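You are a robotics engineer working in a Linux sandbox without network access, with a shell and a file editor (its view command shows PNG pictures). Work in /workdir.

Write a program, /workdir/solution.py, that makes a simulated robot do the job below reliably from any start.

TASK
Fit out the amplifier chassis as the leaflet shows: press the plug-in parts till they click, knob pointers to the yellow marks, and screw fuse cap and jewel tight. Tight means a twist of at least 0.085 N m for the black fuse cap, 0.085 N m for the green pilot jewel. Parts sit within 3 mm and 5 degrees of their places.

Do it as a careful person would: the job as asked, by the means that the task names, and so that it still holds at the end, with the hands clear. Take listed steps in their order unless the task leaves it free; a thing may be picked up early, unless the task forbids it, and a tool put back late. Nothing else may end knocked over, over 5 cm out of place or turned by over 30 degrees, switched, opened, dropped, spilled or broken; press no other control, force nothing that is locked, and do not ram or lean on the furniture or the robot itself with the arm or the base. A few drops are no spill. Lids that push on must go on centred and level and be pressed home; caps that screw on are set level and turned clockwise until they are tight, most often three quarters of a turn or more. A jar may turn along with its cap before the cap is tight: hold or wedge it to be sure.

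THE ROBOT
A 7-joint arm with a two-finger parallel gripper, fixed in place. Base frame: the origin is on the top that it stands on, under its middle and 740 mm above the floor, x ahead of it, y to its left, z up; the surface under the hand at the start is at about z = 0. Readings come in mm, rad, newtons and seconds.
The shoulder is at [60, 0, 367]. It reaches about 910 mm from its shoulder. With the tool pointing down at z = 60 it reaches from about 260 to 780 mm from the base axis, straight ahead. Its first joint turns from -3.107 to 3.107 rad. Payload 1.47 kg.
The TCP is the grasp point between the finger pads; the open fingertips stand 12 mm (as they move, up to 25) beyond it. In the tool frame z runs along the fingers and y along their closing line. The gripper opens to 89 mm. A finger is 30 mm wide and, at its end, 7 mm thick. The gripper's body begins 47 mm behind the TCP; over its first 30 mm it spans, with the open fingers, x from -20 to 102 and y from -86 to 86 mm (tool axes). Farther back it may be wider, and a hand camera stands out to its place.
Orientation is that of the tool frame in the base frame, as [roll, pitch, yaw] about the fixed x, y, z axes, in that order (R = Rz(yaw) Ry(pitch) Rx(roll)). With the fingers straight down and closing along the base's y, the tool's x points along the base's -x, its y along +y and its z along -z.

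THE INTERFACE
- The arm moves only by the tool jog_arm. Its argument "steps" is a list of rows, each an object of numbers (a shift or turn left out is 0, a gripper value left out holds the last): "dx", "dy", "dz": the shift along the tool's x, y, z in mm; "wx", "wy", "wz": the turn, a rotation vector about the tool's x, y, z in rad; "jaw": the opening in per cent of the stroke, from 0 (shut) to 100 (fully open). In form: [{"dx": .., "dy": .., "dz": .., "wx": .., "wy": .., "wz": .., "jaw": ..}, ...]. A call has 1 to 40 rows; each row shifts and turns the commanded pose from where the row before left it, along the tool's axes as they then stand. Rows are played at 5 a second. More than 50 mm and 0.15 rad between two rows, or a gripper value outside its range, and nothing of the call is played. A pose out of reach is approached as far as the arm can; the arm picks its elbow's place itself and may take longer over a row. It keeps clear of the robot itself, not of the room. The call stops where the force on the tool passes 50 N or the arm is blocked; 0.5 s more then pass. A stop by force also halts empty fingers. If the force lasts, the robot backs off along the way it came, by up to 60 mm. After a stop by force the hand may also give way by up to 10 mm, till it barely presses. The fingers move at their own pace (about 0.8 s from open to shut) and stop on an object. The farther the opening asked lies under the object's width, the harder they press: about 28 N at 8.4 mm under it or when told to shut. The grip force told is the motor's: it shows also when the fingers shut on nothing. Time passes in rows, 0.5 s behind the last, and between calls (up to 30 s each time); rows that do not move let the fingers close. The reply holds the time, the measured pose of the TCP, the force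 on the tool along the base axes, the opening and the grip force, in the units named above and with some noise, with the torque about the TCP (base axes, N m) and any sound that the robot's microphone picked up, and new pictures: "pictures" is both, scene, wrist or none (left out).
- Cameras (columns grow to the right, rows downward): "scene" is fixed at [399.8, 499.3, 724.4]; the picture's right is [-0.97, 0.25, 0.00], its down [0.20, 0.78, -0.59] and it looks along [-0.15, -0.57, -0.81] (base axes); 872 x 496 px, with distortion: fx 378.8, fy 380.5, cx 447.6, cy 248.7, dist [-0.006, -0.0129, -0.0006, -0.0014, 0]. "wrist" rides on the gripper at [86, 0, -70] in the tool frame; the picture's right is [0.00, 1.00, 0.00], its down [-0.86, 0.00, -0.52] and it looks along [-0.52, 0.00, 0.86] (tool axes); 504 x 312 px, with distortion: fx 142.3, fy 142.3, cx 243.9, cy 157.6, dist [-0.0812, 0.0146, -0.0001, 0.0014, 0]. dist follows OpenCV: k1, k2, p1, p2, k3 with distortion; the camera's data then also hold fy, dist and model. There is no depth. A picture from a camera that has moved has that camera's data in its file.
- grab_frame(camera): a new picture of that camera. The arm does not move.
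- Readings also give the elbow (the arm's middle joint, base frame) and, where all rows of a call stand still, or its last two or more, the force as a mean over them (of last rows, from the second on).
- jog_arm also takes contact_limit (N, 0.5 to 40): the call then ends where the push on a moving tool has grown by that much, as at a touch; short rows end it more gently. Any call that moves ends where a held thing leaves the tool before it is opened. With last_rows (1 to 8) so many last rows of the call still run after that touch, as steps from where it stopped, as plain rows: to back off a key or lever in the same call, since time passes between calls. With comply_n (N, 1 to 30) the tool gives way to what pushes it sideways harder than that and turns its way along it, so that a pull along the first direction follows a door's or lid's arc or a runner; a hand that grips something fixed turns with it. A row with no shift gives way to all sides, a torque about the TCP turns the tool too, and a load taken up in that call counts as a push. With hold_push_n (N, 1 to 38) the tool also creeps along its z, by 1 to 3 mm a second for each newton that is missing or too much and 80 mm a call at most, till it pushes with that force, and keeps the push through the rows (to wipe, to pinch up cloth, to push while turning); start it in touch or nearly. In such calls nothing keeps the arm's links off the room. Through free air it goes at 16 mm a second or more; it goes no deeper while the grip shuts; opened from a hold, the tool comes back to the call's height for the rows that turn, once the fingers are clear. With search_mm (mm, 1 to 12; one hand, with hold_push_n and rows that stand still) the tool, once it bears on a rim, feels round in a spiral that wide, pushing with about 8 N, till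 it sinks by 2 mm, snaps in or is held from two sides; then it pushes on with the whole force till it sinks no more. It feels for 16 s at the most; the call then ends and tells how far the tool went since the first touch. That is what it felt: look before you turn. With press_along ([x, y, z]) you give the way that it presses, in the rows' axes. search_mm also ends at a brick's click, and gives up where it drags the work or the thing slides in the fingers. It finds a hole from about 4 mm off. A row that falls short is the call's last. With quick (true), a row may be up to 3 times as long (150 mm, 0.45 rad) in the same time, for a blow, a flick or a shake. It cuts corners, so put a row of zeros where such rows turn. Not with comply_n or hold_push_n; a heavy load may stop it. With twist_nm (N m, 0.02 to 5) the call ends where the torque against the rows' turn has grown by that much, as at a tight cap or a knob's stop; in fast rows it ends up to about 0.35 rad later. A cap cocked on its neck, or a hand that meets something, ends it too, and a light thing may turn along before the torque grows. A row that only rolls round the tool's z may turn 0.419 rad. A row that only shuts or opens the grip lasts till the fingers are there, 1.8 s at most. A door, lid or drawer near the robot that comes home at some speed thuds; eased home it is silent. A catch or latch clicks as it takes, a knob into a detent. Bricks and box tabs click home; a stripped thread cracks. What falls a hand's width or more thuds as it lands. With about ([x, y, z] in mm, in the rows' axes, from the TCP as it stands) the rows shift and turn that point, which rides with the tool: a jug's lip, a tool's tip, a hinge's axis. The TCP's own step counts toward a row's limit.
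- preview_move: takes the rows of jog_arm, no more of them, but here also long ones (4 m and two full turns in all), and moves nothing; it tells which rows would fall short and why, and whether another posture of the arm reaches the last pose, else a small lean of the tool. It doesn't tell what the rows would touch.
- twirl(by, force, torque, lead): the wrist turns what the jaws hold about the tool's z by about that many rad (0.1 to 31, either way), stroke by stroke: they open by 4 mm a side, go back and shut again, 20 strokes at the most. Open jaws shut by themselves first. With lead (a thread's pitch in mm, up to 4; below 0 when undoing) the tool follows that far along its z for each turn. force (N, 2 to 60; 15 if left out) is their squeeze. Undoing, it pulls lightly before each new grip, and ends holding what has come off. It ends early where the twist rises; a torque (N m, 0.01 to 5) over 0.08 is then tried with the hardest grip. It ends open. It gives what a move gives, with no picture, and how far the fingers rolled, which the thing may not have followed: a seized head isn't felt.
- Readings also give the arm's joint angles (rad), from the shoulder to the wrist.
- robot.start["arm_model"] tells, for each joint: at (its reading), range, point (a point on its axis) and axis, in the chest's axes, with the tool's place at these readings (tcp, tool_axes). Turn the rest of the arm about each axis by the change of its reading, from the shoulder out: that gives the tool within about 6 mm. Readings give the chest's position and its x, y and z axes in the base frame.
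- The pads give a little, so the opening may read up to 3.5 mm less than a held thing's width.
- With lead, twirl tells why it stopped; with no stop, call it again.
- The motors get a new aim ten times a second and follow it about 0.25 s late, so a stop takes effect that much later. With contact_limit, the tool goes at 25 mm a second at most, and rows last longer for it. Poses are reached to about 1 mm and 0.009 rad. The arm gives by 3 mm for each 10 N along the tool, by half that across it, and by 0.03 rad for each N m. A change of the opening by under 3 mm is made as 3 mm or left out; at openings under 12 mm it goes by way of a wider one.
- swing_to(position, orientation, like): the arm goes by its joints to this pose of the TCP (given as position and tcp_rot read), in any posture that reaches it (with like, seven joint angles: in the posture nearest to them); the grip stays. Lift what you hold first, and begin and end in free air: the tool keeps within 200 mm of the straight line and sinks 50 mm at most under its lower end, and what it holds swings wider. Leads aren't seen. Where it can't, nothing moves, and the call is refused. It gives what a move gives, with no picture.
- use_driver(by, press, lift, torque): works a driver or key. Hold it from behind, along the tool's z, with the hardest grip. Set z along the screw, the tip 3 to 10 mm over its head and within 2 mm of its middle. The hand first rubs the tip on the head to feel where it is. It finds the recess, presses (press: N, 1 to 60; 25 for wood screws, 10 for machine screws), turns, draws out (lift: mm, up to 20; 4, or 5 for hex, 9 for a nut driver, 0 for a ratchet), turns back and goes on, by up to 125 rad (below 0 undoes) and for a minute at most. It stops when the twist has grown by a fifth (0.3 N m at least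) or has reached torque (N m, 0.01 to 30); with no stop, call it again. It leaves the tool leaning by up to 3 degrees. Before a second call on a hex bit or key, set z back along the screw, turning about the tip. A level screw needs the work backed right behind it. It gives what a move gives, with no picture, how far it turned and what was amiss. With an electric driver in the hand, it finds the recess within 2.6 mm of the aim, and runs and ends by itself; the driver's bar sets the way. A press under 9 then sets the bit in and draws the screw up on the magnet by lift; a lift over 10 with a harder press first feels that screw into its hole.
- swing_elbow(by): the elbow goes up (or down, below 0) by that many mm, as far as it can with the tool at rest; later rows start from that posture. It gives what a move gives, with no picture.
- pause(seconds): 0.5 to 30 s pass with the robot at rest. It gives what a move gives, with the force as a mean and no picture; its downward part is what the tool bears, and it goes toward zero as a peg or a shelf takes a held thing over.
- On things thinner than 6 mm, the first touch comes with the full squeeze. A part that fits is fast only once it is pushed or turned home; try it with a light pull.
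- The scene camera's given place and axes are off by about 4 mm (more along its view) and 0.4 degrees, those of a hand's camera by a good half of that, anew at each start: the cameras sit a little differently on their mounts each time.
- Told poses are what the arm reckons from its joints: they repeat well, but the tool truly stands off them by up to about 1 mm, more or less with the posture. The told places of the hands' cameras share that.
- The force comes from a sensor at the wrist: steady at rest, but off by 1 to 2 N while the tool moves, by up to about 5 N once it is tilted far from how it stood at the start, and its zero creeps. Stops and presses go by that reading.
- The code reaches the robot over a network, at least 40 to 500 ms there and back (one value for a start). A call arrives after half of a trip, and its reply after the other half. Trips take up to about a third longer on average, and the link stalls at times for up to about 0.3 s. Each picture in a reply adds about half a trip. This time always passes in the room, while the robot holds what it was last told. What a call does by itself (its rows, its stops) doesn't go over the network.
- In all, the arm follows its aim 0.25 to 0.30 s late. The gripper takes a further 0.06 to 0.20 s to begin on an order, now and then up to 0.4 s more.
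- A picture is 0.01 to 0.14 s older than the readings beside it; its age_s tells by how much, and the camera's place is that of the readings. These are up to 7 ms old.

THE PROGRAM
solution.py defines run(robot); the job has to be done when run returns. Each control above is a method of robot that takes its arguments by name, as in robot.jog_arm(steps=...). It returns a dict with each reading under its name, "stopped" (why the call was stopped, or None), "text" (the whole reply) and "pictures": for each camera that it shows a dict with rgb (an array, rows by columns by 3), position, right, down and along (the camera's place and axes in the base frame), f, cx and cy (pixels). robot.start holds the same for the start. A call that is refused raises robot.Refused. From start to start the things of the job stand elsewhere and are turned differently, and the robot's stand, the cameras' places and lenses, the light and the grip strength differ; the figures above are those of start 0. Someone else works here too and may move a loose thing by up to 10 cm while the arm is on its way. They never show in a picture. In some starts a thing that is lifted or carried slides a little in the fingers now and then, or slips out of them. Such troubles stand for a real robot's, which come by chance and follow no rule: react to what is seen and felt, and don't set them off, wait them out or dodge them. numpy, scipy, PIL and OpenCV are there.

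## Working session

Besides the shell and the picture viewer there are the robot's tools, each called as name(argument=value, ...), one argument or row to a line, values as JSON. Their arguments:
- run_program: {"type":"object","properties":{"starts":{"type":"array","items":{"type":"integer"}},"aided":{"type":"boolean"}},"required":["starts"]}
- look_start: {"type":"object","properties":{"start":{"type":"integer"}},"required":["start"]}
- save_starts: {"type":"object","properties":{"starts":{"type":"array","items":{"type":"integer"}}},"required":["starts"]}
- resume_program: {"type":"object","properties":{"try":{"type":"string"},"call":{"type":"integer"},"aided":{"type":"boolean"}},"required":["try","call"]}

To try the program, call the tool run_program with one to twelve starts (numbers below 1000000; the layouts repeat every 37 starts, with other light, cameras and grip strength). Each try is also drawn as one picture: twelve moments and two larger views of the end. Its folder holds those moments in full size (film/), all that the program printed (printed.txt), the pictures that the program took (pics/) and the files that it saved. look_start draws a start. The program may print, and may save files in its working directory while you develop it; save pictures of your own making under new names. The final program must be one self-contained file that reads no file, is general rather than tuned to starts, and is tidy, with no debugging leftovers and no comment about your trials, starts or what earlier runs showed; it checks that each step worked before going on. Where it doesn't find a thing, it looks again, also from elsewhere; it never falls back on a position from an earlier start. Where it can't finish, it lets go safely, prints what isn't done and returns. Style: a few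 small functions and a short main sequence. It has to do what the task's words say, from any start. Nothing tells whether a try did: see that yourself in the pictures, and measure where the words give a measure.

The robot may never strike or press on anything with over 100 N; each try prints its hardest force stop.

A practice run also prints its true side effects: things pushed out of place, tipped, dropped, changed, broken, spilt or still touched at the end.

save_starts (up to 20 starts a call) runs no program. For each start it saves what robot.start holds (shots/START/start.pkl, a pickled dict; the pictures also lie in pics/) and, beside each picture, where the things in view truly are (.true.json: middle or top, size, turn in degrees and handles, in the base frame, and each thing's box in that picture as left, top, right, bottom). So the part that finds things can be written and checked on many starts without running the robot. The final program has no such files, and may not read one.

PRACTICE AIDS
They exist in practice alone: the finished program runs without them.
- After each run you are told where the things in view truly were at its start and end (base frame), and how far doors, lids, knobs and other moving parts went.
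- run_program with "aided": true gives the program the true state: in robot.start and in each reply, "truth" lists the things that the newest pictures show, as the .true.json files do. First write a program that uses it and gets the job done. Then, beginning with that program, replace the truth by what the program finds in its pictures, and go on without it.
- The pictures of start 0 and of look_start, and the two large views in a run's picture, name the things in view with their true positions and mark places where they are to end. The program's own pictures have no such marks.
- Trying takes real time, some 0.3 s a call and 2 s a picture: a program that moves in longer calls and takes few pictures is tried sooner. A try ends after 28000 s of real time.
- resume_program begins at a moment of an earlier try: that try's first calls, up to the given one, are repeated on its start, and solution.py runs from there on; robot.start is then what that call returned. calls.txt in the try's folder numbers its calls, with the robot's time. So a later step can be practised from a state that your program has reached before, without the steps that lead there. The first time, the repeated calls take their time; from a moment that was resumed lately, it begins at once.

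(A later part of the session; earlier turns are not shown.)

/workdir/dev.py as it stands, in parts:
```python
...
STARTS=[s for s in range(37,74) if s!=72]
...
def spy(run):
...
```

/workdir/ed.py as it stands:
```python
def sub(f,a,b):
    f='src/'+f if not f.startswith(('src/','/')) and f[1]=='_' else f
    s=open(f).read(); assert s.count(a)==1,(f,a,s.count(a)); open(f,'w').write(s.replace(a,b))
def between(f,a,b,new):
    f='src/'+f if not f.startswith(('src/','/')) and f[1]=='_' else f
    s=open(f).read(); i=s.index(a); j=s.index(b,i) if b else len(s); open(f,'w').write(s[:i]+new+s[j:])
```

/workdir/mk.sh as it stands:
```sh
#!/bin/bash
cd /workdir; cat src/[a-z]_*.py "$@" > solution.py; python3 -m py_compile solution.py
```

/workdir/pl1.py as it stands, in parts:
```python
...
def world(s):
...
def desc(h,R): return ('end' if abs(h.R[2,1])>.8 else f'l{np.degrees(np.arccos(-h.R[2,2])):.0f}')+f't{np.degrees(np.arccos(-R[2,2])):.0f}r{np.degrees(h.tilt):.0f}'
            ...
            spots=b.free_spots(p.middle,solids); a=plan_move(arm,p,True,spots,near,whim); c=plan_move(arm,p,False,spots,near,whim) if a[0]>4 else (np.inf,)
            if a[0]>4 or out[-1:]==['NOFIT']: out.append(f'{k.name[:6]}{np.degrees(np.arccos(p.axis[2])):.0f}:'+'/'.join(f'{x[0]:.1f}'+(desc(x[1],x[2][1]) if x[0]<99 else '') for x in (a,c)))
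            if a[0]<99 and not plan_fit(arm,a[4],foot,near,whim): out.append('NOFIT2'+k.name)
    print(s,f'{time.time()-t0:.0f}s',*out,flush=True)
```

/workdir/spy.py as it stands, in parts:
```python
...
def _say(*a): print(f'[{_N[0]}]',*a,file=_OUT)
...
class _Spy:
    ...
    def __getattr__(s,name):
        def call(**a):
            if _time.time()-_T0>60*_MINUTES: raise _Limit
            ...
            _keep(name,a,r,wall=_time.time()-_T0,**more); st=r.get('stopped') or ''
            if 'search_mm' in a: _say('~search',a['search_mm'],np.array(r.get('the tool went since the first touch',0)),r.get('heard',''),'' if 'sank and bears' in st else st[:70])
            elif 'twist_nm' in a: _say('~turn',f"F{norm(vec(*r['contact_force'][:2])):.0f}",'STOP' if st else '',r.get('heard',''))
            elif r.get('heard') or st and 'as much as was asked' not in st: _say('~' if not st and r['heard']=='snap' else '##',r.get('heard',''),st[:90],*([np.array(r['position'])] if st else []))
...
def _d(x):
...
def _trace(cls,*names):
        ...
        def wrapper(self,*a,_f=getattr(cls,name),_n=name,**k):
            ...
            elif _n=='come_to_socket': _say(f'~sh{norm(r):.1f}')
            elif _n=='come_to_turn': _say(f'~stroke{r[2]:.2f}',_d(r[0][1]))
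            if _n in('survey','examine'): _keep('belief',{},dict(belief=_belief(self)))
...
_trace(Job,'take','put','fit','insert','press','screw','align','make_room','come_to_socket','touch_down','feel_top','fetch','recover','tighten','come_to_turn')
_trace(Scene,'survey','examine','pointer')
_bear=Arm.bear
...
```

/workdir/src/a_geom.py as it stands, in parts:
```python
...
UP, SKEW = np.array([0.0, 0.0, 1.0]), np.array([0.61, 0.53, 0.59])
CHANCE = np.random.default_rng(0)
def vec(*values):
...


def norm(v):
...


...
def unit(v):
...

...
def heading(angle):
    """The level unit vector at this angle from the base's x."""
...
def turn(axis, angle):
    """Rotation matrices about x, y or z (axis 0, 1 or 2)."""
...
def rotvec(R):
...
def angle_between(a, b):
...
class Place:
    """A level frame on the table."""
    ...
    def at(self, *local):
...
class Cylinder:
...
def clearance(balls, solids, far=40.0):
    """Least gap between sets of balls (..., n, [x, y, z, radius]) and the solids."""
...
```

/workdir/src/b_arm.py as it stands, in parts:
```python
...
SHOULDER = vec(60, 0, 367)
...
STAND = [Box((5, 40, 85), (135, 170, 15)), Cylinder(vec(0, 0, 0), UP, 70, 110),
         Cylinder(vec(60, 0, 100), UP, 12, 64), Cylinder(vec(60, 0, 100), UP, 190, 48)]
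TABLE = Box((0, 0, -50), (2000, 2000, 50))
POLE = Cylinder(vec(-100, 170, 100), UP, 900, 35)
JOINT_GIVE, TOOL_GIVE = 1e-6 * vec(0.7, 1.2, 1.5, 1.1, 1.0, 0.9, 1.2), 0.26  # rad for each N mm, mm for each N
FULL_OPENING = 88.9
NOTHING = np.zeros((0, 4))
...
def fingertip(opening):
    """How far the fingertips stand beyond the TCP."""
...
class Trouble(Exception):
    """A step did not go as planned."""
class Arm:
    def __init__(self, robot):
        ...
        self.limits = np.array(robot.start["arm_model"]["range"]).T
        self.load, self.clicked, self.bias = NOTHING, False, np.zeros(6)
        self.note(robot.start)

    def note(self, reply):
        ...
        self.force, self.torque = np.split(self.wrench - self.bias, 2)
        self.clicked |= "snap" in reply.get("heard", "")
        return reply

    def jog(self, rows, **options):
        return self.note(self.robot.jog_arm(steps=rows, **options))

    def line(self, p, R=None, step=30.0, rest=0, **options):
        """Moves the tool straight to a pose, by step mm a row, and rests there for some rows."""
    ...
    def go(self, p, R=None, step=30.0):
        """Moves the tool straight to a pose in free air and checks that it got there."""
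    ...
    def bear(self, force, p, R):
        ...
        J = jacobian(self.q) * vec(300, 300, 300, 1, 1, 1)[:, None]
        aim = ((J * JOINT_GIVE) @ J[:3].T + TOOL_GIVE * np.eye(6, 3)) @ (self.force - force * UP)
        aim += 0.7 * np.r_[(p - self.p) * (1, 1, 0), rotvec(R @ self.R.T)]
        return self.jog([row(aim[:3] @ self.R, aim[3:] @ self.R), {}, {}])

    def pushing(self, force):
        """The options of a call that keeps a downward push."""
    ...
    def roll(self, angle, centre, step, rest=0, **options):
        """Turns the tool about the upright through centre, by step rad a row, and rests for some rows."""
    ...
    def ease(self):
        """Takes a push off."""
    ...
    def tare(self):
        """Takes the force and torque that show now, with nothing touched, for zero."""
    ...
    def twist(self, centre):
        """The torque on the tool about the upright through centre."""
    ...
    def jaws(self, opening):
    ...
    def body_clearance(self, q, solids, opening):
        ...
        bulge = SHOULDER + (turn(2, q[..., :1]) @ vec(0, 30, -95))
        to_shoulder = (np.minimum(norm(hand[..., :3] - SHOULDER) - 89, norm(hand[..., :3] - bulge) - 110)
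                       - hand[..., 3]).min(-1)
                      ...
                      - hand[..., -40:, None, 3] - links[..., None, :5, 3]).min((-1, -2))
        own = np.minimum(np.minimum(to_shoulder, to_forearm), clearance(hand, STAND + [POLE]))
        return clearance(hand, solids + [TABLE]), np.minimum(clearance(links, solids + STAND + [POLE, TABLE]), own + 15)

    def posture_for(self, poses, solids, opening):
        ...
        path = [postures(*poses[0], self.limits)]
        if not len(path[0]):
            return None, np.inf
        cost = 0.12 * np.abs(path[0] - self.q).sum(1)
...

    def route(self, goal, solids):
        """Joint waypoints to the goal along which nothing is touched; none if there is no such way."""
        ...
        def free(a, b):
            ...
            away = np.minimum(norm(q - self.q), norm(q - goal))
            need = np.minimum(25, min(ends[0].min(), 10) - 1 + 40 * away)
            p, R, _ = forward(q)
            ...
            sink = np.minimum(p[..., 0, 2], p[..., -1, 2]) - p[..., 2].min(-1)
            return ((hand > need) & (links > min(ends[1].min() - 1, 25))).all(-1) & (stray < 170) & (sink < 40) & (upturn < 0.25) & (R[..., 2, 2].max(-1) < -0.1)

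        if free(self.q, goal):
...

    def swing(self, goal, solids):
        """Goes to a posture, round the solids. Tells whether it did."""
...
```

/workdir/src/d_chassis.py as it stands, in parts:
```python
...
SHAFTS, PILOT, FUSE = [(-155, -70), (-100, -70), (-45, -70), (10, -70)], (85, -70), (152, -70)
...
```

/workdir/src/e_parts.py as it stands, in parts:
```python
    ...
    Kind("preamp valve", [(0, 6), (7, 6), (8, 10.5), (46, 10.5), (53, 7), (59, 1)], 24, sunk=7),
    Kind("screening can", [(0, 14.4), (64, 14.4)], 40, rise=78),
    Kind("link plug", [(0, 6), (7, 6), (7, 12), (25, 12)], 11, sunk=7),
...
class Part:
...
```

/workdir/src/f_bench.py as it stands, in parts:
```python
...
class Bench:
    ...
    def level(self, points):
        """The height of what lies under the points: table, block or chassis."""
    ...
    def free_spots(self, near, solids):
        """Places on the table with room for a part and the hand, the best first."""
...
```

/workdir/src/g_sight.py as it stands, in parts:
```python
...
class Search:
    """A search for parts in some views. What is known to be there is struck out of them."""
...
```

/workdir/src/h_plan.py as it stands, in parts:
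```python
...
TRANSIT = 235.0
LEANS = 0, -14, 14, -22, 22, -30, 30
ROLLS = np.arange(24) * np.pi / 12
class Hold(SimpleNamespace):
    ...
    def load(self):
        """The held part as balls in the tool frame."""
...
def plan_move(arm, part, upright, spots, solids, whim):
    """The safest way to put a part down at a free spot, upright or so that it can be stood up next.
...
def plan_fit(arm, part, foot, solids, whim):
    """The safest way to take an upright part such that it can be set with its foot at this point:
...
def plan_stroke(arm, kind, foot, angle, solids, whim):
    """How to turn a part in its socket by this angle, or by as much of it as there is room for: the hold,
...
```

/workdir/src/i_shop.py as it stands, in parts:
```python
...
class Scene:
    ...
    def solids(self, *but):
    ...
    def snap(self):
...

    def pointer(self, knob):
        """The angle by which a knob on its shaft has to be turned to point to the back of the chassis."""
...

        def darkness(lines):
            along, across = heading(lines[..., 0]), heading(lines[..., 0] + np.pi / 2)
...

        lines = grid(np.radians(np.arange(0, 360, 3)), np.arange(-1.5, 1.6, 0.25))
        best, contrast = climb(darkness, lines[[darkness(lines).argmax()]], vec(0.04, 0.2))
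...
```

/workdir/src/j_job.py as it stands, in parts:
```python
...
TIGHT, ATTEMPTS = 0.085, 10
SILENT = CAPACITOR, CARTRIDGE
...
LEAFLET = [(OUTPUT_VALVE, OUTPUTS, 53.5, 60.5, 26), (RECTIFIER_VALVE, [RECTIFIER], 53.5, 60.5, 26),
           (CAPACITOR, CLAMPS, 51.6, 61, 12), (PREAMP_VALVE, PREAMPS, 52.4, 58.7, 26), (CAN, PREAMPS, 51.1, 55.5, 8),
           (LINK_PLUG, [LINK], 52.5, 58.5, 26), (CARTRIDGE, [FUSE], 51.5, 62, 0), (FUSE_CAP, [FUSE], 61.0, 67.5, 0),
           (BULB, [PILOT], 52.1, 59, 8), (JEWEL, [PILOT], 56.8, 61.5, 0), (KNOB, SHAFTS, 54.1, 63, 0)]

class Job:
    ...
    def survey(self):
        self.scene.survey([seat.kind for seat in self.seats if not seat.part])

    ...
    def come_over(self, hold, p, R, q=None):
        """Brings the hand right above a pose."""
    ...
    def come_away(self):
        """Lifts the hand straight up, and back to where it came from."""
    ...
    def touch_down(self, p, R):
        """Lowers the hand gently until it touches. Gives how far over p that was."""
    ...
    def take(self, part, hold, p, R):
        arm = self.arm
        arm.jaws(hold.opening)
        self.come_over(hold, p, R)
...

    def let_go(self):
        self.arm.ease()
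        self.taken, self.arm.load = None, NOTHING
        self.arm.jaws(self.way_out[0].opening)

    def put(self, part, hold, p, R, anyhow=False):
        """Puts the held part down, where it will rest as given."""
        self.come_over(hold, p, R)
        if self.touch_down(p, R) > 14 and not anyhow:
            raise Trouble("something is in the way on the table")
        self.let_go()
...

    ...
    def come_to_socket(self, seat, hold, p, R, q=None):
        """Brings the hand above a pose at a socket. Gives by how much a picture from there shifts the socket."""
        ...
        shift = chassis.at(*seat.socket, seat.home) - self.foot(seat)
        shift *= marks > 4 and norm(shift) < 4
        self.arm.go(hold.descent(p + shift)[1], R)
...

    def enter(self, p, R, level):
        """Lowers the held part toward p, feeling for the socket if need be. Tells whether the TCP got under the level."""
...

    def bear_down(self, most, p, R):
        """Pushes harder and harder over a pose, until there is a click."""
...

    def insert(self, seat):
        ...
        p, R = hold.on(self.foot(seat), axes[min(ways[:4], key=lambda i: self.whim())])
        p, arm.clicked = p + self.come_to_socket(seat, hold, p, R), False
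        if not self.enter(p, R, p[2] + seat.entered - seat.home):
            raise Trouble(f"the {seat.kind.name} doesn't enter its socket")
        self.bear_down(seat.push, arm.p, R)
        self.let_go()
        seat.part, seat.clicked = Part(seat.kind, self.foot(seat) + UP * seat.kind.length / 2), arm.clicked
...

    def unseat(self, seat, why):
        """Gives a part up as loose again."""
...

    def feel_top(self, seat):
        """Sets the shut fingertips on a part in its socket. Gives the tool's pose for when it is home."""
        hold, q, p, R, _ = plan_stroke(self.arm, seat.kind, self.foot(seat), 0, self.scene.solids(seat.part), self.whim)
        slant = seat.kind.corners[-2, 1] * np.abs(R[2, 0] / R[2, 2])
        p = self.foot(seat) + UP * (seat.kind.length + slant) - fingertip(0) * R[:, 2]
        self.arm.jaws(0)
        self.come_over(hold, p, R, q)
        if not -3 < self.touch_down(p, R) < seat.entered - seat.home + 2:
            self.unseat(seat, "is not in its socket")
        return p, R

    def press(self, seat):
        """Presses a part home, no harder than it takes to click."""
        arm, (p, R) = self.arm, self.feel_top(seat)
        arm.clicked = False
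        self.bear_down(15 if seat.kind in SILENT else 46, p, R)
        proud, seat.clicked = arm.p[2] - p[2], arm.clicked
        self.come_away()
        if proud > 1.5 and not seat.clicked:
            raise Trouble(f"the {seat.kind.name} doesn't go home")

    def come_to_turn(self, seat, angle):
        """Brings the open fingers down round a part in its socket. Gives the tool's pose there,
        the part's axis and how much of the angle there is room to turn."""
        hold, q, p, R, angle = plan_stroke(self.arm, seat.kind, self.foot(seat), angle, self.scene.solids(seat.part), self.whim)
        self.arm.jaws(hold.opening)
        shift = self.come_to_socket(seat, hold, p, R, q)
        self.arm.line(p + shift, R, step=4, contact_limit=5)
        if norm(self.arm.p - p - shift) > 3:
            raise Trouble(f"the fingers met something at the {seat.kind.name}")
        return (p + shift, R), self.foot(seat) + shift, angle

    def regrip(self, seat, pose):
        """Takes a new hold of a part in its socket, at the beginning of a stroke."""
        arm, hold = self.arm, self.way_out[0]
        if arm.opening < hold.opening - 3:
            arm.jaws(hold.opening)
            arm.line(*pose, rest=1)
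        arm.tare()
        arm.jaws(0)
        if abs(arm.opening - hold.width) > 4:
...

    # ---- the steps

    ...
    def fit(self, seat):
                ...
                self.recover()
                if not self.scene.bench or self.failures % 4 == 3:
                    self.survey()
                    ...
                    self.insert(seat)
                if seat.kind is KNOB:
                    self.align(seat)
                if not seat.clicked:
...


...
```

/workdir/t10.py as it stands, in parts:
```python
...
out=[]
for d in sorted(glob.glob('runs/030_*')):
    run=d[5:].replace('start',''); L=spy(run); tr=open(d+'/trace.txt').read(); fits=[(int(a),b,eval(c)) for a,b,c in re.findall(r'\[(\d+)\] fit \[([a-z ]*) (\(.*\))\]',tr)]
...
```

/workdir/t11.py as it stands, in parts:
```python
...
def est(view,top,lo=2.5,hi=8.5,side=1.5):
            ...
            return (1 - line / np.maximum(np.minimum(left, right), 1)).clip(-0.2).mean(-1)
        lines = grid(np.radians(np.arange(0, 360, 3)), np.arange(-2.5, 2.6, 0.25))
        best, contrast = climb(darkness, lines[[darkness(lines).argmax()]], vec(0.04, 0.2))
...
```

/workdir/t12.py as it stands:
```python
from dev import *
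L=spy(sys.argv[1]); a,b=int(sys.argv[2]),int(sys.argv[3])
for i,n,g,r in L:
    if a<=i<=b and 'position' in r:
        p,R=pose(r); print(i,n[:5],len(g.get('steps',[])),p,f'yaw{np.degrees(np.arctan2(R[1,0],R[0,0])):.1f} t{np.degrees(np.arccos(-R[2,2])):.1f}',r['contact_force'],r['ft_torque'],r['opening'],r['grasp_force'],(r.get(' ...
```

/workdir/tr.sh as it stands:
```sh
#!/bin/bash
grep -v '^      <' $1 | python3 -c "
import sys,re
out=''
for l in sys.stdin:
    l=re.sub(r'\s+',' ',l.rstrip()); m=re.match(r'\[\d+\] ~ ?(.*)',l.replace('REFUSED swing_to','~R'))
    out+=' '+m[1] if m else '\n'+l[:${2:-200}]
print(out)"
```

View /workdir/v/a.png

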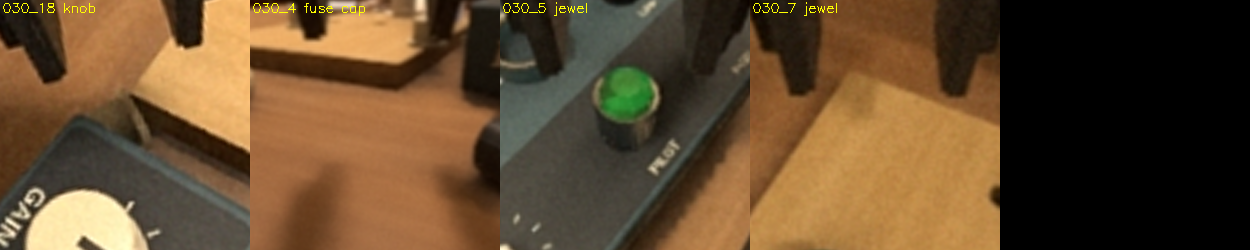

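```bash
cd /workdir; export OMP_NUM_THREADS=1 OPENBLAS_NUM_THREADS=1; cp -r src old/src6; python3 - <<'E'
from dev import *
keys={}
for d in sorted(glob.glob('runs/030_*')):
    for i,n,a,r in spy(d[5:].replace('start','')):
        for k in r:
            keys.setdefault(k,[0,str(r[k])[:90]])[0]+=1
for k,v in keys.items(): print(k,v)
E
```

```text
stopped [8128, 'None']
clock [7130, '0.0']
position [7130, '[440.8, 71.3, 300.4]']
tcp_rot [7130, '[3.14, -0.002, 3.141]']
contact_force [7130, '[0.0, -0.1, 0.0]']
ft_torque [7130, '[0.01, 0.0, 0.0]']
opening [7130, '88.9']
grasp_force [7130, '0.1']
joint angles [7130, '[1.468, -0.642, -1.124, 2.337, -0.618, 1.192, -2.449]']
elbow [7130, '[91.0, -161.1, 615.0]']
chest position [7130, '[0.2, -0.1, 366.9]']
chest axes [7130, '[[1.0, -0.0004, 0.0], [0.0004, 1.0, 0.0], [0.0, 0.0, 1.0]]']
truth [8128, "[{'name': 'amplifier chassis', 'centre': [258.0, 82.0, 51.0], 'size': [380.0, 200.0, 102.0"]
pictures [8128, "{'wrist': {'position': array([354.6,  70.3, 370.3]), 'right': array([-0.,  1.,  0.]), 'dow"]
arm_model [10, "{'at': [1.46869, -0.64158, -1.12469, 2.33717, -0.6182, 1.19223, -2.44782], 'range': [[-3.0"]
mean force [2932, '[0.01, 0.0, 0.02]']
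joints allow a turn about the tool's z of [5024, '[5.934, -0.873]']
wall [8118, '0.7520720958709717']
taken [998, '']
mount [998, '[0. 0. 0. 0. 0. 0.]']
load [998, '[]']
why [998, "['look', 'look_down', 'chassis_guesses', 'find_chassis']"]
belief [1127, '([], [], None)']
stopped in row 21 [18, 'the force on the tool changed by as much as was asked; the commanded pose now lies on the ']
aim [164, '[195.47 240.01  85.05]']
p [164, '[195.2 240.5  98.6]']
R [164, '[[ 0.26  0.97  0.  ]\n [ 0.97 -0.26 -0.  ]\n [ 0.    0.   -1.  ]]']
the tool went since the first touch [65, '[0.4, -1.2, -12.0]']
stopped in row 8 [72, 'it sank and bears again, or is held from two sides; the commanded pose is now the measured']
stopped in row 29 [24, 'the force on the tool changed by as much as was asked; the commanded pose now lies on the ']
heard [36, 'snap']
refused [96, 'it found no way there; nothing moved']
stopped in row 28 [16, 'the force on the tool changed by as much as was asked; the commanded pose now lies on the ']
stopped in row 25 [15, 'the force on the tool changed by as much as was asked; the commanded pose now lies on the ']
stopped in row 20 [6, 'the force on the tool changed by as much as was asked; the commanded pose now lies on the ']
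stopped in row 31 [19, 'the force on the tool changed by as much as was asked; the commanded pose now lies on the ']
stopped in row 30 [21, 'the force on the tool changed by as much as was asked; the commanded pose now lies on the ']
out of reach, approached as far as the arm can [57, "row 4 (row 4: the arm would meet the robot's body; short by 4.0 mm and 0.0 rad)"]
stopped in row 23 [1, 'the force on the tool changed by as much as was asked; the commanded pose now lies on the ']
stopped in row 10 [8, 'the torque grew by the amount asked; the commanded pose is now the measured one']
stopped in row 2 [3, 'the torque grew by the amount asked; the commanded pose is now the measured one']
stopped in row 19 [5, 'the force on the tool changed by as much as was asked; the commanded pose now lies on the ']
stopped in row 17 [2, 'the force on the tool changed by as much as was asked; the commanded pose now lies on the ']
stopped in row 32 [2, 'the force on the tool changed by as much as was asked; the commanded pose now lies on the ']
stopped in row 7 [3, 'the torque grew by the amount asked; the commanded pose is now the measured one']
stopped in row 9 [6, 'the torque grew by the amount asked; the commanded pose is now the measured one']
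stopped in row 4 [3, 'the torque grew by the amount asked; the commanded pose is now the measured one']
stopped in row 5 [4, 'the torque grew by the amount asked; the commanded pose is now the measured one']
stopped in row 22 [9, 'the force on the tool changed by as much as was asked; the commanded pose now lies on the ']
stopped in row 27 [6, 'the force on the tool changed by as much as was asked; the commanded pose now lies on the ']
stopped in row 11 [4, 'the torque grew by the amount asked; the commanded pose is now the measured one']
stopped in row 1 [1, 'the held thing left the tool; the commanded pose is now the measured one']
stopped in row 18 [7, 'the force on the tool changed by as much as was asked; the commanded pose now lies on the ']
stopped in row 14 [1, 'the torque grew by the amount asked; the commanded pose is now the measured one']
stopped in row 24 [8, 'the torque grew by the amount asked; the commanded pose is now the measured one']
stopped in row 26 [7, 'the force on the tool changed by as much as was asked; the commanded pose now lies on the ']
stopped in row 3 [2, 'the held thing left the tool; the commanded pose is now the measured one']
stopped in row 13 [2, 'the torque grew by the amount asked; the commanded pose is now the measured one']
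stopped in row 12 [1, 'the torque grew by the amount asked; the commanded pose is now the measured one']
stopped in row 16 [2, 'the torque grew by the amount asked; the commanded pose is now the measured one']
stopped in row 15 [1, 'the torque grew by the amount asked; the commanded pose is now the measured one']
stops so far [666, '1, the hardest at 115 N']
stopped in row 6 [2, 'the torque grew by the amount asked; the commanded pose is now the measured one']
```

```bash
cd /workdir; export OMP_NUM_THREADS=1 OPENBLAS_NUM_THREADS=1; python3 - <<'E'
from dev import *
import re
for d in sorted(glob.glob('runs/030_*')):
    out=[]
    for i,n,a,r in spy(d[5:].replace('start','')):
        k=r.get('out of reach, approached as far as the arm can')
        if k: out.append(f"{i}:"+re.sub(r".*\(row \d+: (.*); short by ([\d.]+) mm and ([\d.]+).*",r"\1 \2 \3",k).replace("the arm would meet the robot's body",'B')[:70])
    print(d[9:],*out,sep=' | ')
E
```

```text
start1 | 345:B 4.0 0.0 | 354:B 4.0 0.0 | 363:B 4.0 0.0 | 477:B 0.0 0.052 | 505:B 4.0 0.0
start10
start13 | 304:B 3.0 0.0 | 313:B 4.0 0.0 | 673:B 0.0 0.07 | 677:B 0.0 0.07 | 681:B 0.0 0.052 | 685:B 0.0 0.07 | 689:B 0.0 0.017 | 693:B 0.0 0.07 | 697:B 0.0 0.017 | 701:B 0.0 0.07 | 705:B 0.0 0.017 | 709:B 0.0 0.017
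start18 | 164:B 0.0 0.0 | 167:B 0.0 0.0 | 374:B 0.0 0.0 | 425:B 0.0 0.035 | 429:B 0.0 0.07 | 433:B 0.0 0.07 | 437:B 0.0 0.07 | 441:B 0.0 0.07 | 445:B 0.0 0.017 | 449:B 0.0 0.017 | 453:B 0.0 0.07 | 457:B 0.0 0.052 | 461:B 0.0 0.07
start2 | 119:B 0.0 0.0
start24 | 182:B 4.0 0.0 | 191:B 4.0 0.0 | 822:B 0.0 0.052 | 826:B 0.0 0.07 | 830:B 0.0 0.017 | 834:B 0.0 0.035 | 838:B 0.0 0.035 | 842:B 0.0 0.052 | 846:B 0.0 0.052 | 850:B 0.0 0.035 | 854:B 0.0 0.017
start3
start4
start5 | 622:B 0.0 0.07 | 626:B 0.0 0.052 | 630:B 0.0 0.07 | 634:B 0.0 0.052 | 638:B 0.0 0.087 | 642:B 0.0 0.052 | 646:B 0.0 0.07 | 650:B 0.0 0.052 | 654:B 0.0 0.035 | 658:B 0.0 0.017 | 662:B 0.0 0.07 | 666:B 0.0 0.07 | 670:B 0.0 0.07 | 674:B 0.0 0.052 | 678:B 0.0 0.052
start7
```

```bash
cd /workdir; export OMP_NUM_THREADS=1 OPENBLAS_NUM_THREADS=1; for s in 1 2 5 7 10 13 18 24 4; do echo -n "$s: "; ./tr.sh runs/030_start$s/trace.txt 400 | grep -E "take <jewel" | grep -oE "\(lean [-0-9]*| insert.*" | sed 's/turn //g; s/ R / /g' | tr '\n' ' ' | cut -c1-420; echo; done; python3 - <<'E'
from dev import *
for run in ('030_2','030_5'):
    last=None
    for i,n,a,r in spy(run):
        for t in r.get('truth',[]):
            if 'jewel' in t['name']:
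                c=(t['centre'],t['yaw'],t.get('tilt'))
                if c!=last: print(run,i,c, Place(*r['belief'][2]).at(*PILOT,0) if 'belief' in r and r['belief'][2] is not None else '')
                last=c
E
python3 t12.py 030_2 238 275
```

```text
1: (lean -14  insert R sh1.1 T4.8 search 3 [ 4.2 2.2 -2.9] screw sh1.5 stroke-2.00 tilt14 F5 F6 F8 F9 F9 F9 F10 F10 F12 F1 STOP tighten 6 8 9 10 8 10 12 13 T1.8 

2: (lean -0  insert sh0.7 T5.0 search 3 [-0.4 0.7 -1.3] screw sh0.6 stroke-2.00 tilt0 F6 F10 F13 F19 F21 F24 F27 F4 F8 F11 F16 F17 F22 F25 F27 

5: (lean -0  insert sh1.7 T3.7 screw sh1.2 stroke-2.00 tilt0 F3 F5 F5 F6 F7 F9 F11 F15 F16 F19 F17 F19 F15 F10 F6 (lean -40 

7: (lean -0 (lean -0  insert sh0.5 T4.0 screw sh0.5 stroke-2.00 tilt0 F3 F0 F3 F1 F2 F1 F3 F5 F3 F2 STOP tighten 7 9 9 8 9 12 13 T0.4 

10: (lean -0  insert sh0.2 T4.2 screw sh0.4 stroke-1.20 tilt0 F3 F3 F4 F4 F5 F9 F6 F7 F5 F9 F9 F11 F2 F5 F6 F0 STOP tighten 9 11 10 11 12 12 14 T0.6 

13: (lean -14  insert sh0.1 T3.9 screw sh1.0 stroke-2.00 tilt14 F3 F4 F3 F4 F4 F4 F3 F4 F3 F4 F2 STOP tighten 3 5 7 7 6 8 9 9 8 12 15 T1.6 

18: (lean -14  insert sh0.6 T6.2 search 3 [ 2.6 -0.1 -3. ] screw sh0.4 stroke-2.00 tilt14 F5 F6 F5 F9 F7 F7 F7 F11 F13 F12 F2 STOP tighten 14 T1.4 

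24: (lean -14  insert R sh0.5 T4.0 screw sh0.4 stroke-2.00 tilt14 F7 F4 F5 F8 F6 F6 F5 F4 F7 F0 STOP tighten 13 T1.5 

4: (lean -0  insert sh2.1 T3.2 screw sh1.5 stroke-2.00 tilt0 F2 F2 F6 F4 F5 F10 F13 F13 F15 F1 STOP tighten 7 8 6 8 8 9 9 12 11 9 11 12 10 13 T0.6 

238 swing 0 [   7.8 -270.6  234.7] yaw-169.3 t0.1 [-0.2, -0.3, -0.2] [0.04, -0.04, -0.01] 36.5 0.0  
239 jog_a 6 [   7.6 -269.3   94.6] yaw-168.8 t0.1 [0.1, -0.2, 0.1] [0.04, 0.02, 0.01] 36.5 0.0  
241 jog_a 6 [   6.8 -270.2   71.1] yaw-168.8 t0.1 [0.0, -0.3, 0.4] [0.04, 0.0, 0.01] 36.5 0.0  
242 jog_a 10 [   6.6 -270.8   53.1] yaw-169.0 t0.2 [-0.1, -0.2, -0.1] [0.02, -0.02, 0.0] 36.5 0.0  
243 jog_a 1 [   6.6 -271.    53.2] yaw-169.0 t0.1 [-0.6, 0.2, 0.1] [-0.01, -0.06, 0.0] 24.5 27.7  
244 jog_a 8 [   6.9 -271.2   95.5] yaw-169.0 t0.1 [0.1, -0.5, 0.0] [0.08, 0.01, 0.0] 24.5 27.9  
245 jog_a 6 [   6.4 -269.7  235.4] yaw-169.0 t0.2 [-0.2, -0.7, 0.1] [0.11, -0.04, 0.0] 24.5 28.3  
246 swing 0 [231.  -84.3 235. ] yaw-74.9 t0.0 [-0.2, -0.8, -0.2] [0.11, -0.03, 0.01] 24.5 28.0  
247 jog_a 5 [206.3 -73.1 133.6] yaw-75.0 t0.1 [0.0, -0.7, -0.3] [0.12, 0.0, 0.0] 24.5 27.7  
249 jog_a 2 [208.8 -72.5 133.8] yaw-75.0 t0.0 [-0.3, -0.3, -0.2] [0.04, -0.04, 0.01] 24.5 27.8  
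250 jog_a 31 [208.4 -72.   96.7] yaw-75.0 t0.0 [0.0, -0.6, 0.6] [0.07, 0.02, -0.01] 24.0 28.3 stopped in row 27: the force o 
251 jog_a 8 [208.1 -71.5  95.3] yaw-78.9 t1.8 [0.2, 0.2, 0.6] [0.07, -0.02, -0.07] 23.5 28.2 stopped in row 8: it sank and  
252 jog_a 1 [208.  -71.4  95.2] yaw-78.3 t1.8 [0.1, -0.1, -0.2] [0.01, 0.01, 0.0] 36.5 0.1  
253 jog_a 8 [207.6 -71.2 133.9] yaw-78.4 t1.9 [-0.3, -0.4, -0.2] [0.06, -0.05, 0.0] 36.5 0.1  
254 jog_a 5 [230.5 -84.4 235.2] yaw-78.4 t2.0 [-0.1, -0.6, 0.1] [0.09, -0.02, 0.0] 36.5 0.0  
255 jog_a 1 [230.5 -84.3 235. ] yaw-78.4 t1.9 [0.1, -0.7, 0.1] [0.1, 0.01, 0.0] 36.5 0.1  
256 swing 0 [230.8 -84.1 234.8] yaw-60.0 t0.0 [0.1, -0.2, 0.1] [0.03, 0.01, 0.0] 36.5 0.0  
257 jog_a 5 [206.6 -73.6 131.8] yaw-60.0 t0.1 [-0.2, -0.6, 0.1] [0.09, -0.04, 0.0] 36.5 0.0  
259 jog_a 2 [208.4 -71.8 132. ] yaw-60.0 t0.1 [0.0, -0.6, 0.0] [0.08, 0.01, 0.0] 36.5 0.0  
260 jog_a 11 [207.3 -72.9  90. ] yaw-60.0 t0.1 [0.2, -0.2, -0.1] [0.03, 0.03, 0.0] 36.5 0.0  
261 jog_a 1 [207.8 -72.2  89.9] yaw-59.9 t0.5 [1.5, 1.1, 0.1] [0.14, -0.06, 0.01] 24.7 27.9  
262 jog_a 25 [211.2 -73.5  89.5] yaw-174.3 t0.3 [6.0, 0.9, 3.6] [0.05, -0.21, 0.01] 24.7 27.6  
263 jog_a 1 [211.1 -73.5  89.4] yaw-174.3 t0.3 [0.0, 0.2, 0.2] [-0.04, -0.01, 0.0] 36.7 0.0  
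264 jog_a 18 [203.6 -72.4  88.6] yaw-60.2 t0.7 [0.1, 0.1, -0.1] [-0.01, 0.01, -0.01] 36.7 0.1  
265 jog_a 1 [207.1 -70.7  88.7] yaw-60.0 t0.1 [6.0, 5.9, 0.2] [0.14, -0.14, 0.01] 23.3 27.4  
266 jog_a 25 [212.5 -73.8  88.5] yaw-174.6 t0.5 [10.1, 2.6, 2.1] [0.09, -0.29, -0.01] 23.3 28.1  
267 jog_a 1 [212.5 -73.8  88.4] yaw-174.7 t0.5 [0.2, -0.1, 0.0] [0.01, 0.04, -0.01] 36.5 0.1  
268 jog_a 18 [201.2 -73.1  88.6] yaw-59.9 t0.8 [-0.1, -0.4, 0.0] [0.11, -0.05, 0.01] 36.5 0.8  
269 jog_a 1 [206.5 -70.1  89.2] yaw-59.6 t0.3 [9.6, 9.7, -0.6] [0.15, -0.19, 0.08] 23.3 28.1  
270 jog_a 25 [213.3 -73.5  88.5] yaw-174.3 t0.6 [11.0, 6.3, 8.6] [0.26, -0.29, -0.04] 23.3 27.9  
271 jog_a 1 [213.3 -73.5  88.4] yaw-174.3 t0.6 [0.0, -0.2, -0.1] [0.02, 0.0, -0.01] 36.5 0.0  
272 jog_a 18 [201.8 -74.9  89.2] yaw-60.1 t1.1 [5.3, -0.4, -0.7] [0.06, -0.08, -0.02] 37.2 2.1  
273 jog_a 1 [207.3 -71.3  89.9] yaw-59.5 t0.2 [14.4, 9.6, -0.3] [0.2, -0.34, 0.06] 23.3 27.6  
274 jog_a 25 [211.8 -73.6  89.2] yaw-174.0 t0.2 [17.3, 6.9, 4.8] [0.27, -0.45, -0.02] 23.3 28.1  
275 jog_a 1 [211.8 -73.5  89.1] yaw-173.9 t0.1 [-0.1, -0.5, 0.0] [0.06, -0.01, 0.0] 36.5 0.0  
```

```bash
cd /workdir; export OMP_NUM_THREADS=1 OPENBLAS_NUM_THREADS=1; cat > fix2.py <<'E'
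from ed import *
f='b_arm.py'
sub(f,'POLE = Cylinder(vec(-100, 170, 100), UP, 900, 35)\n','POSTS = [Cylinder(vec(-100, 170, 100), UP, 900, 35), Cylinder(vec(60, 0, 100), UP, 190, 62)]\n')
sub(f,'''        self.load, self.clicked, self.bias = NOTHING, False, np.zeros(6)
''','''        self.load, self.bias, self.barred = NOTHING, np.zeros(6), []
        self.clicked = self.bumped = False
''')
sub(f,'''        self.clicked |= "snap" in reply.get("heard", "")
''','''        self.clicked |= "snap" in reply.get("heard", "")
        self.bumped |= "passed its limit" in (reply["stopped"] or "")
        if "out of reach" in reply.get("text", ""):
            self.barred.append((self.p, self.R))
''')
sub(f,'''        aim = ((J * JOINT_GIVE) @ J[:3].T + TOOL_GIVE * np.eye(6, 3)) @ (self.force - force * UP)
''','''        excess = self.force * (UP if force and self.opening < 2.5 else 1) - force * UP
        aim = ((J * JOINT_GIVE) @ J[:3].T + TOOL_GIVE * np.eye(6, 3)) @ excess
''')
sub(f,'- SHOULDER) - 89, norm(hand[..., :3] - bulge) - 110)','- SHOULDER) - 103, norm(hand[..., :3] - bulge) - 124)')
sub(f,'clearance(hand, STAND + [POLE]))','clearance(hand, STAND + POSTS))')
sub(f,'solids + STAND + [POLE, TABLE]','solids + STAND + POSTS[:1] + [TABLE]')
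sub(f,'''        if not len(path[0]):
''','''        if not len(path[0]) or any(norm(p - at) < 40 and norm(R - axes).max() < 0.3
                                   for p, R in poses for at, axes in self.barred):
''')
sub(f,'need = np.minimum(25, min(ends[0].min(), 10) - 1 + 40 * away)','need = np.minimum(25, np.clip(ends[0].min() - 1, 0, 9) + 40 * away)')
sub(f,'''            return ((hand > need) & (links > min(ends[1].min() - 1, 25))).all(-1) & (stray < 170) & (sink < 40) & (upturn < 0.25) & (R[..., 2, 2].max(-1) < -0.1)
''','''            tame = (stray < 170) & (sink < 40) & (upturn < 0.25) & (R[..., 2, 2].max(-1) < -0.1)
            return tame & ((hand > need) & (links > min(ends[1].min() - 1, 25))).all(-1)
''')
between(f,'    def swing(',None,'''    def retreat(self):
        """Lifts the hand out of close quarters, to where it is easily turned."""
        outward = (self.p - SHOULDER) * (1, 1, 0)
        self.line(self.p + 60 * UP, step=15, contact_limit=10)
        self.line(vec(*self.p[:2], 340) + unit(outward) * (np.clip(norm(outward), 330, 600) - norm(outward)))

    def swing(self, goal, solids):
        """Goes to a posture, round the solids. Tells whether it did."""
        for _ in range(3):
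            way = self.route(goal, solids)
            if way and all(map(self.leg, way)):
                return True
            if self.p[2] < 320:
                self.retreat()
            elif not way:
                break
        return False
''')
sub('h_plan.py','LEANS = 0, -14, 14, -22, 22, -30, 30','LEANS = 0, -7, 7, -14, 14, -22, 22, -30, 30')
f='i_shop.py'
between(f,'    def pointer(','        def darkness','''    def pointer(self, top):
        """The angle by which the knob with this top, right under the hand, has to turn to point at its mark."""
        view = self.snap()
        red = view.rgb[..., 0].astype(np.float32)

''')
sub(f,'np.arange(-1.5, 1.6, 0.25)','np.arange(-2.5, 2.6, 0.25)')
f='j_job.py'
sub(f,'(CARTRIDGE, [FUSE], 51.5, 62, 0)','(CARTRIDGE, [FUSE], 51.5, 57, 0)')
sub(f,'(BULB, [PILOT], 52.1, 59, 8)','(BULB, [PILOT], 52.1, 59, 26)')
sub(f,'''        self.scene.survey([seat.kind''','''        self.arm.bumped = False
        self.scene.survey([seat.kind''')
sub(f,'''        if self.touch_down(p, R) > 14 and not anyhow:
''','''        if self.scene.bench.level(part.middle) > part.at(0)[2] + 4 and part.axis[2] > 0.99:
            self.enter(p, R, 4, 0, lambda: self.arm.p[2] < p[2] + 4)
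        elif self.touch_down(p, R) > 14 and not anyhow:
''')
sub(f,'shift *= marks > 4 and norm(shift) < 4','shift *= marks > max(4, 1.5 * norm(shift))')
between(f,'    def enter(','    def bear_down','''    def enter(self, p, R, play, push=0):
        """Lowers the held part toward p, feeling for the hole if it stops over that by more than play, and pushes it
        in. Tells whether it went in; if not, it is left resting where it last touched."""
        arm = self.arm
        for tries, offset in enumerate([0 * UP, *2.5 * heading(CHANCE.uniform(0, 7) + vec(0, 2, 1, 3) * np.pi / 2)]):
            if tries:
                arm.ease()
                arm.go(vec(*arm.p[:2], max(arm.p[2] + 4, p[2] + 22)), R, step=6)
                arm.go(vec(*(p + offset)[:2], arm.p[2]))
            if self.touch_down(p + offset, R) > play:
                arm.jog([{}] * 8, search_mm=3, **arm.pushing(11))
            if arm.p[2] < p[2] + play:
                self.bear_down(push, arm.p, R)
            if arm.clicked or arm.p[2] < p[2] + (3.5 if push > 20 else play):
                return True
        return False

''')
sub(f,'self.enter(p, R, 4, 0, lambda: self.arm.p[2] < p[2] + 4)','self.enter(p, R, 4)')
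sub(f,'''        p, arm.clicked = p + self.come_to_socket(seat, hold, p, R), False
        if not self.enter(p, R, p[2] + seat.entered - seat.home):
            raise Trouble(f"the {seat.kind.name} doesn't enter its socket")
        self.bear_down(seat.push, arm.p, R)
''','''        if not self.enter(p + self.come_to_socket(seat, hold, p, R), R, seat.entered - seat.home, seat.push):
            raise Trouble(f"the {seat.kind.name} doesn't enter its socket")
''')
sub(f,'''        arm = self.arm
        for tries, offset''','''        arm, arm.clicked = self.arm, False
        for tries, offset''')
between(f,'    def feel_top','    # ---- the steps','''    def feel_top(self, seat):
        """Sets the shut fingertips on a part in its socket. Gives the tool's pose for when it is home."""
        hold, q, p, R, _ = plan_stroke(self.arm, seat.kind, self.foot(seat), 0, self.scene.solids(seat.part), self.whim)
        height = (seat.kind.corners @ vec(1, np.tan(angle_between(R[:, 2], -UP)))).max()
        p = self.foot(seat) + UP * height - fingertip(0) * R[:, 2]
        self.arm.jaws(0)
        self.come_over(hold, p, R, q)
        if not -2.5 < self.touch_down(p, R) < (5 if seat.push > 20 else seat.entered - seat.home + 2):
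            self.unseat(seat, "is not in its socket")
        return p, R

    def press(self, seat):
        """Presses a part home, no harder than it takes to click."""
        arm, (p, R) = self.arm, self.feel_top(seat)
        arm.clicked, was_down = False, arm.p[2] < p[2] + 0.8
        self.bear_down(15 if seat.kind in SILENT else 46, p, R)
        seat.clicked = arm.clicked or arm.p[2] < p[2] + 1.5 and (was_down or seat.kind in SILENT)
        self.come_away()
        if not seat.clicked:
            self.fail(seat, "doesn't go home")

    def come_to_turn(self, seat, angle):
        """Brings the open fingers down round a part in its socket. Gives the stroke by which they can turn it:
        the tool's pose at the beginning, the centre, and as much of the angle as there is room for."""
        hold, q, p, R, angle = plan_stroke(self.arm, seat.kind, self.foot(seat), angle, self.scene.solids(seat.part), self.whim)
        self.arm.jaws(hold.opening)
        shift = self.come_to_socket(seat, hold, p, R, q)
        self.arm.line(p + shift, R, step=4, contact_limit=5)
        if norm(self.arm.p - p - shift) > 3:
            raise Trouble(f"the fingers met something at the {seat.kind.name}")
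        return SimpleNamespace(p=p + shift, R=R, centre=self.foot(seat) + shift, angle=angle)

    def grip(self, seat, stroke, turned=0.0):
        """Turns the open fingers so far into a stroke and takes hold of the part in its socket."""
        arm, spin = self.arm, turn(2, turned)
        if abs(back := rotvec(spin @ stroke.R @ arm.R.T)[2]) > 0.1:
            arm.roll(back, stroke.centre, 0.14)
        arm.go(stroke.centre + spin @ (stroke.p - stroke.centre), spin @ stroke.R)
        arm.tare()
        arm.jaws(0)
        if abs(arm.opening - self.way_out[0].width) > 4:
            self.unseat(seat, "is not in its socket")

    def release(self):
        self.arm.jaws(self.way_out[0].opening)

    def tighten(self, stroke):
        """Turns the held cap on by small steps. Tells whether it came to resist with more than the twist asked for."""
        twists = [0, 0]
        for step in range(int(min(abs(stroke.angle), 0.8) / 0.02)):
            self.arm.roll(-0.02, stroke.centre, 0.02, rest=2)
            twists.append(self.arm.twist(stroke.centre))
            if np.mean(twists[-3:]) > TIGHT + 0.04:
                return True
            if step > 8 and np.mean(twists[-8:]) < 0.025:
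                break
        return False

    def screw(self, seat):
        """Screws a cap on, stroke by stroke, until it is tight, and checks that it is down."""
        arm, stroke, tight = self.arm, self.come_to_turn(seat, -2.0), False
        for _ in range(int(11 * np.pi / abs(stroke.angle))):
            self.grip(seat, stroke)
            if arm.roll(stroke.angle, stroke.centre, 0.08, twist_nm=0.07, **arm.pushing(4))["stopped"]:
                self.release()
                self.grip(seat, stroke)
                tight = self.tighten(stroke)
            self.release()
            if tight:
                break
        self.come_away()
        p, _ = self.feel_top(seat)
        down = arm.p[2] < p[2] + 1.8
        self.come_away()
        if not (tight and down):
            self.fail(seat, "jams" if tight else "doesn't take the thread")

    def align(self, seat):
        """Turns a knob until its pointer is at the mark."""
        arm, stroke = self.arm, self.come_to_turn(seat, 2.0)
        for _ in range(5 + int(4 / stroke.angle)):
            angle = self.scene.pointer(stroke.centre + UP * (KNOB.length + 1.8))
            if abs(angle) < np.radians(1.5):
                return self.come_away()
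            angle, turned = np.clip(angle, -stroke.angle, stroke.angle), rotvec(arm.R @ stroke.R.T)[2]
            self.grip(seat, stroke, np.clip(turned, max(-angle, 0), stroke.angle - max(angle, 0)))
            arm.roll(angle, stroke.centre, 0.12, rest=2, twist_nm=0.12)
            self.release()
        self.fail(seat, "doesn't follow the fingers")

''')
sub(f,'''    def feel_top''','''    def fail(self, seat, why):
        """Reports a fault of a part in its socket. Now and then it is given up, to be set in anew."""
        if self.failures % 3 == 2:
            self.unseat(seat, why)
        raise Trouble(f"the {seat.kind.name} {why}")

    def feel_top''')
sub(f,'''        self.arm.jaws(self.way_out[0].opening)

    def put''','''        self.release()

    def put''')
sub(f,'''    def release(self):
        self.arm.jaws(self.way_out[0].opening)

''','')
sub(f,'''    def let_go(self):''','''    def release(self):
        self.arm.jaws(self.way_out[0].opening)

    def let_go(self):''')
sub(f,'if not self.scene.bench or self.failures % 4 == 3:','if not self.scene.bench or self.arm.bumped or self.failures % 4 == 3:')
sub(f,'''                if seat.kind is KNOB:
''','''                if seat.kind is KNOB and not seat.clicked:
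''')
sub('/workdir/spy.py',"_say(f'~stroke{r[2]:.2f}',_d(r[0][1]))","_say(f'~stroke{r.angle:.2f}',_d(r.R))")
sub('/workdir/spy.py',"            if 'search_mm' in a:","            if 'out of reach' in r['text']: _say('~SHORT')\n            if 'search_mm' in a:")
sub('/workdir/spy.py',"_trace(Scene,","_retreat=Arm.retreat\nArm.retreat=lambda self: _say('~retreat') or _retreat(self)\n_trace(Scene,")
sub('/workdir/spy.py',"""_say('~turn',f"F{""","""_say(f"~F{""")
E
python3 fix2.py && python3 - <<'E'
import pickle,glob
s=pickle.load(open(sorted(glob.glob('shots/*/start.pkl'))[0],'rb')); print(s.keys(), s['stopped'])
E
cat > pl7.py <<'E'
from pl1 import *
import pl1
for s in (STARTS[int(sys.argv[1])::2] if len(sys.argv)==2 else map(int,sys.argv[2:])):
    b,P=world(s); out=[]; t0=time.time(); done=[]; whim=lambda:0
    for k,socks,home,*_ in LEAFLET:
        for p,xy in zip(sorted([p for p in P if p.kind is k],key=lambda p:-p.axis[2]),socks):
            foot=b.chassis.at(*xy,home)
            P.remove(p); solids=b.solids+b.sockets+[c for x in P+done for c in x.solids()]; near=solids+STAND
            done.append(Part(k,foot+UP*k.length/2)); o=''
            w=None
            if p.axis[2]>.98:
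                p.axis=UP; w=plan_fit(arm,p,foot,near,whim)
                if not w: o+='NOFIT'
            if not w:
                spots=b.free_spots(p.middle,solids); a=plan_move(arm,p,True,spots,near,whim); c=plan_move(arm,p,False,spots,near,whim) if a[0]>4 else (np.inf,)
                if a[0]>6 and c[0]>6 or o: o+=f'{np.degrees(np.arccos(p.axis[2])):.0f}:'+'/'.join(f'{x[0]:.1f}'+(desc(x[1],x[2][1]) if x[0]<99 else '') for x in (a,c))
                if a[0]<99:
                    w=plan_fit(arm,a[4],foot,near,whim)
                    if not w: o+='NOFIT2'
            if w and w[0].R[2,2]>-.999: o+=f'L{np.degrees(np.arcsin(w[0].R[2,0])):.0f}'
            for ang in [0]+[-2.]*(k in(FUSE_CAP,JEWEL))+[2.]*(k is KNOB):
                try:
                    h,q,_,R,a=plan_stroke(arm,k,foot,ang,near,whim)
                    if R[2,2]>-.999 or a!=ang: o+=f'{"S" if ang else "P"}{np.degrees(np.arcsin(h.R[2,0])):.0f}'+(f'({a:.1f})' if a!=ang else '')
                except Trouble: o+=f'NOSTROKE{ang}'
            if o: out.append(k.name.replace('fuse cap','fcap').replace('screening','can')[:4]+':'+o)
    print(s%37,f'{time.time()-t0:.0f}s',*out,flush=True)
E
(timeout 560 python3 pl7.py 0 > /tmp/a0 2>&1 & timeout 560 python3 pl7.py 1 > /tmp/a1 2>&1; wait); cat /tmp/a0 /tmp/a1 | sort -n
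```

```text
dict_keys(['stopped', 'text', 'clock', 'position', 'tcp_rot', 'contact_force', 'ft_torque', 'opening', 'grasp_force', 'joint angles', 'elbow', 'chest position', 'chest axes', 'pictures', 'arm_model']) None
0 94s fuse:P-7 fcap:L-7P-7S-7
1 177s fuse:L-7P-7 fcap:L-7P-7S-7 pilo:L-22P-22 jewe:L-22P-22S-22(-1.2) knob:L-7P-7S-7
2 62s fcap:S-0(-0.7)
3 58s
4 66s fuse:L-7 pilo:L-7
5 95s prea:90:inf/6.2endt0r-90 fuse:L-7P-7 fcap:L-7P-7S-7
6 67s
7 61s fuse:L-7 pilo:L-7
8 71s
9 87s fuse:L-7P-7 fcap:L-7P-7S-7
10 87s fuse:L-30P-30 fcap:L-30P-30S-22(-0.7) pilo:L-7P7 jewe:L-7P-7S-7(-1.2) knob:S-0(1.2)
11 74s fuse:L-7 pilo:L-7
12 95s fuse:L-7P-7 fcap:L-7P-7S-7
```

```bash
cd /workdir; export OMP_NUM_THREADS=1 OPENBLAS_NUM_THREADS=1; cat > cfg.py <<'E'
_MINUTES=80
def _setup(job):
    fit=job.fit
    job.fit=lambda seat: fit(seat) or True
ATTEMPTS=5
_rate=Search.rate
def _r(self,part):
    _rate(self,part)
    if part.kind is CAN and part.axis[2]>.99 and len(self.views)<3: part.sureness+=.2
    return part
Search.rate=_r
E
./mk.sh spy.py; nohup nice python3 pl7.py 50 51 52 53 54 55 56 57 58 59 60 61 62 63 64 65 66 67 68 69 70 71 73 > /tmp/a2 2>&1 &
sed -n '/def enter/,/def bear_down/p' src/j_job.py
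```

```text
    def enter(self, p, R, play, push=0):
        """Lowers the held part toward p, feeling for the hole if it stops over that by more than play, and pushes it
        in. Tells whether it went in; if not, it is left resting where it last touched."""
        arm, arm.clicked = self.arm, False
        for tries, offset in enumerate([0 * UP, *2.5 * heading(CHANCE.uniform(0, 7) + vec(0, 2, 1, 3) * np.pi / 2)]):
            if tries:
                arm.ease()
                arm.go(vec(*arm.p[:2], max(arm.p[2] + 4, p[2] + 22)), R, step=6)
                arm.go(vec(*(p + offset)[:2], arm.p[2]))
            if self.touch_down(p + offset, R) > play:
                arm.jog([{}] * 8, search_mm=3, **arm.pushing(11))
            if arm.p[2] < p[2] + play:
                self.bear_down(push, arm.p, R)
            if arm.clicked or arm.p[2] < p[2] + (3.5 if push > 20 else play):
                return True
        return False

    def bear_down(self, most, p, R):
```

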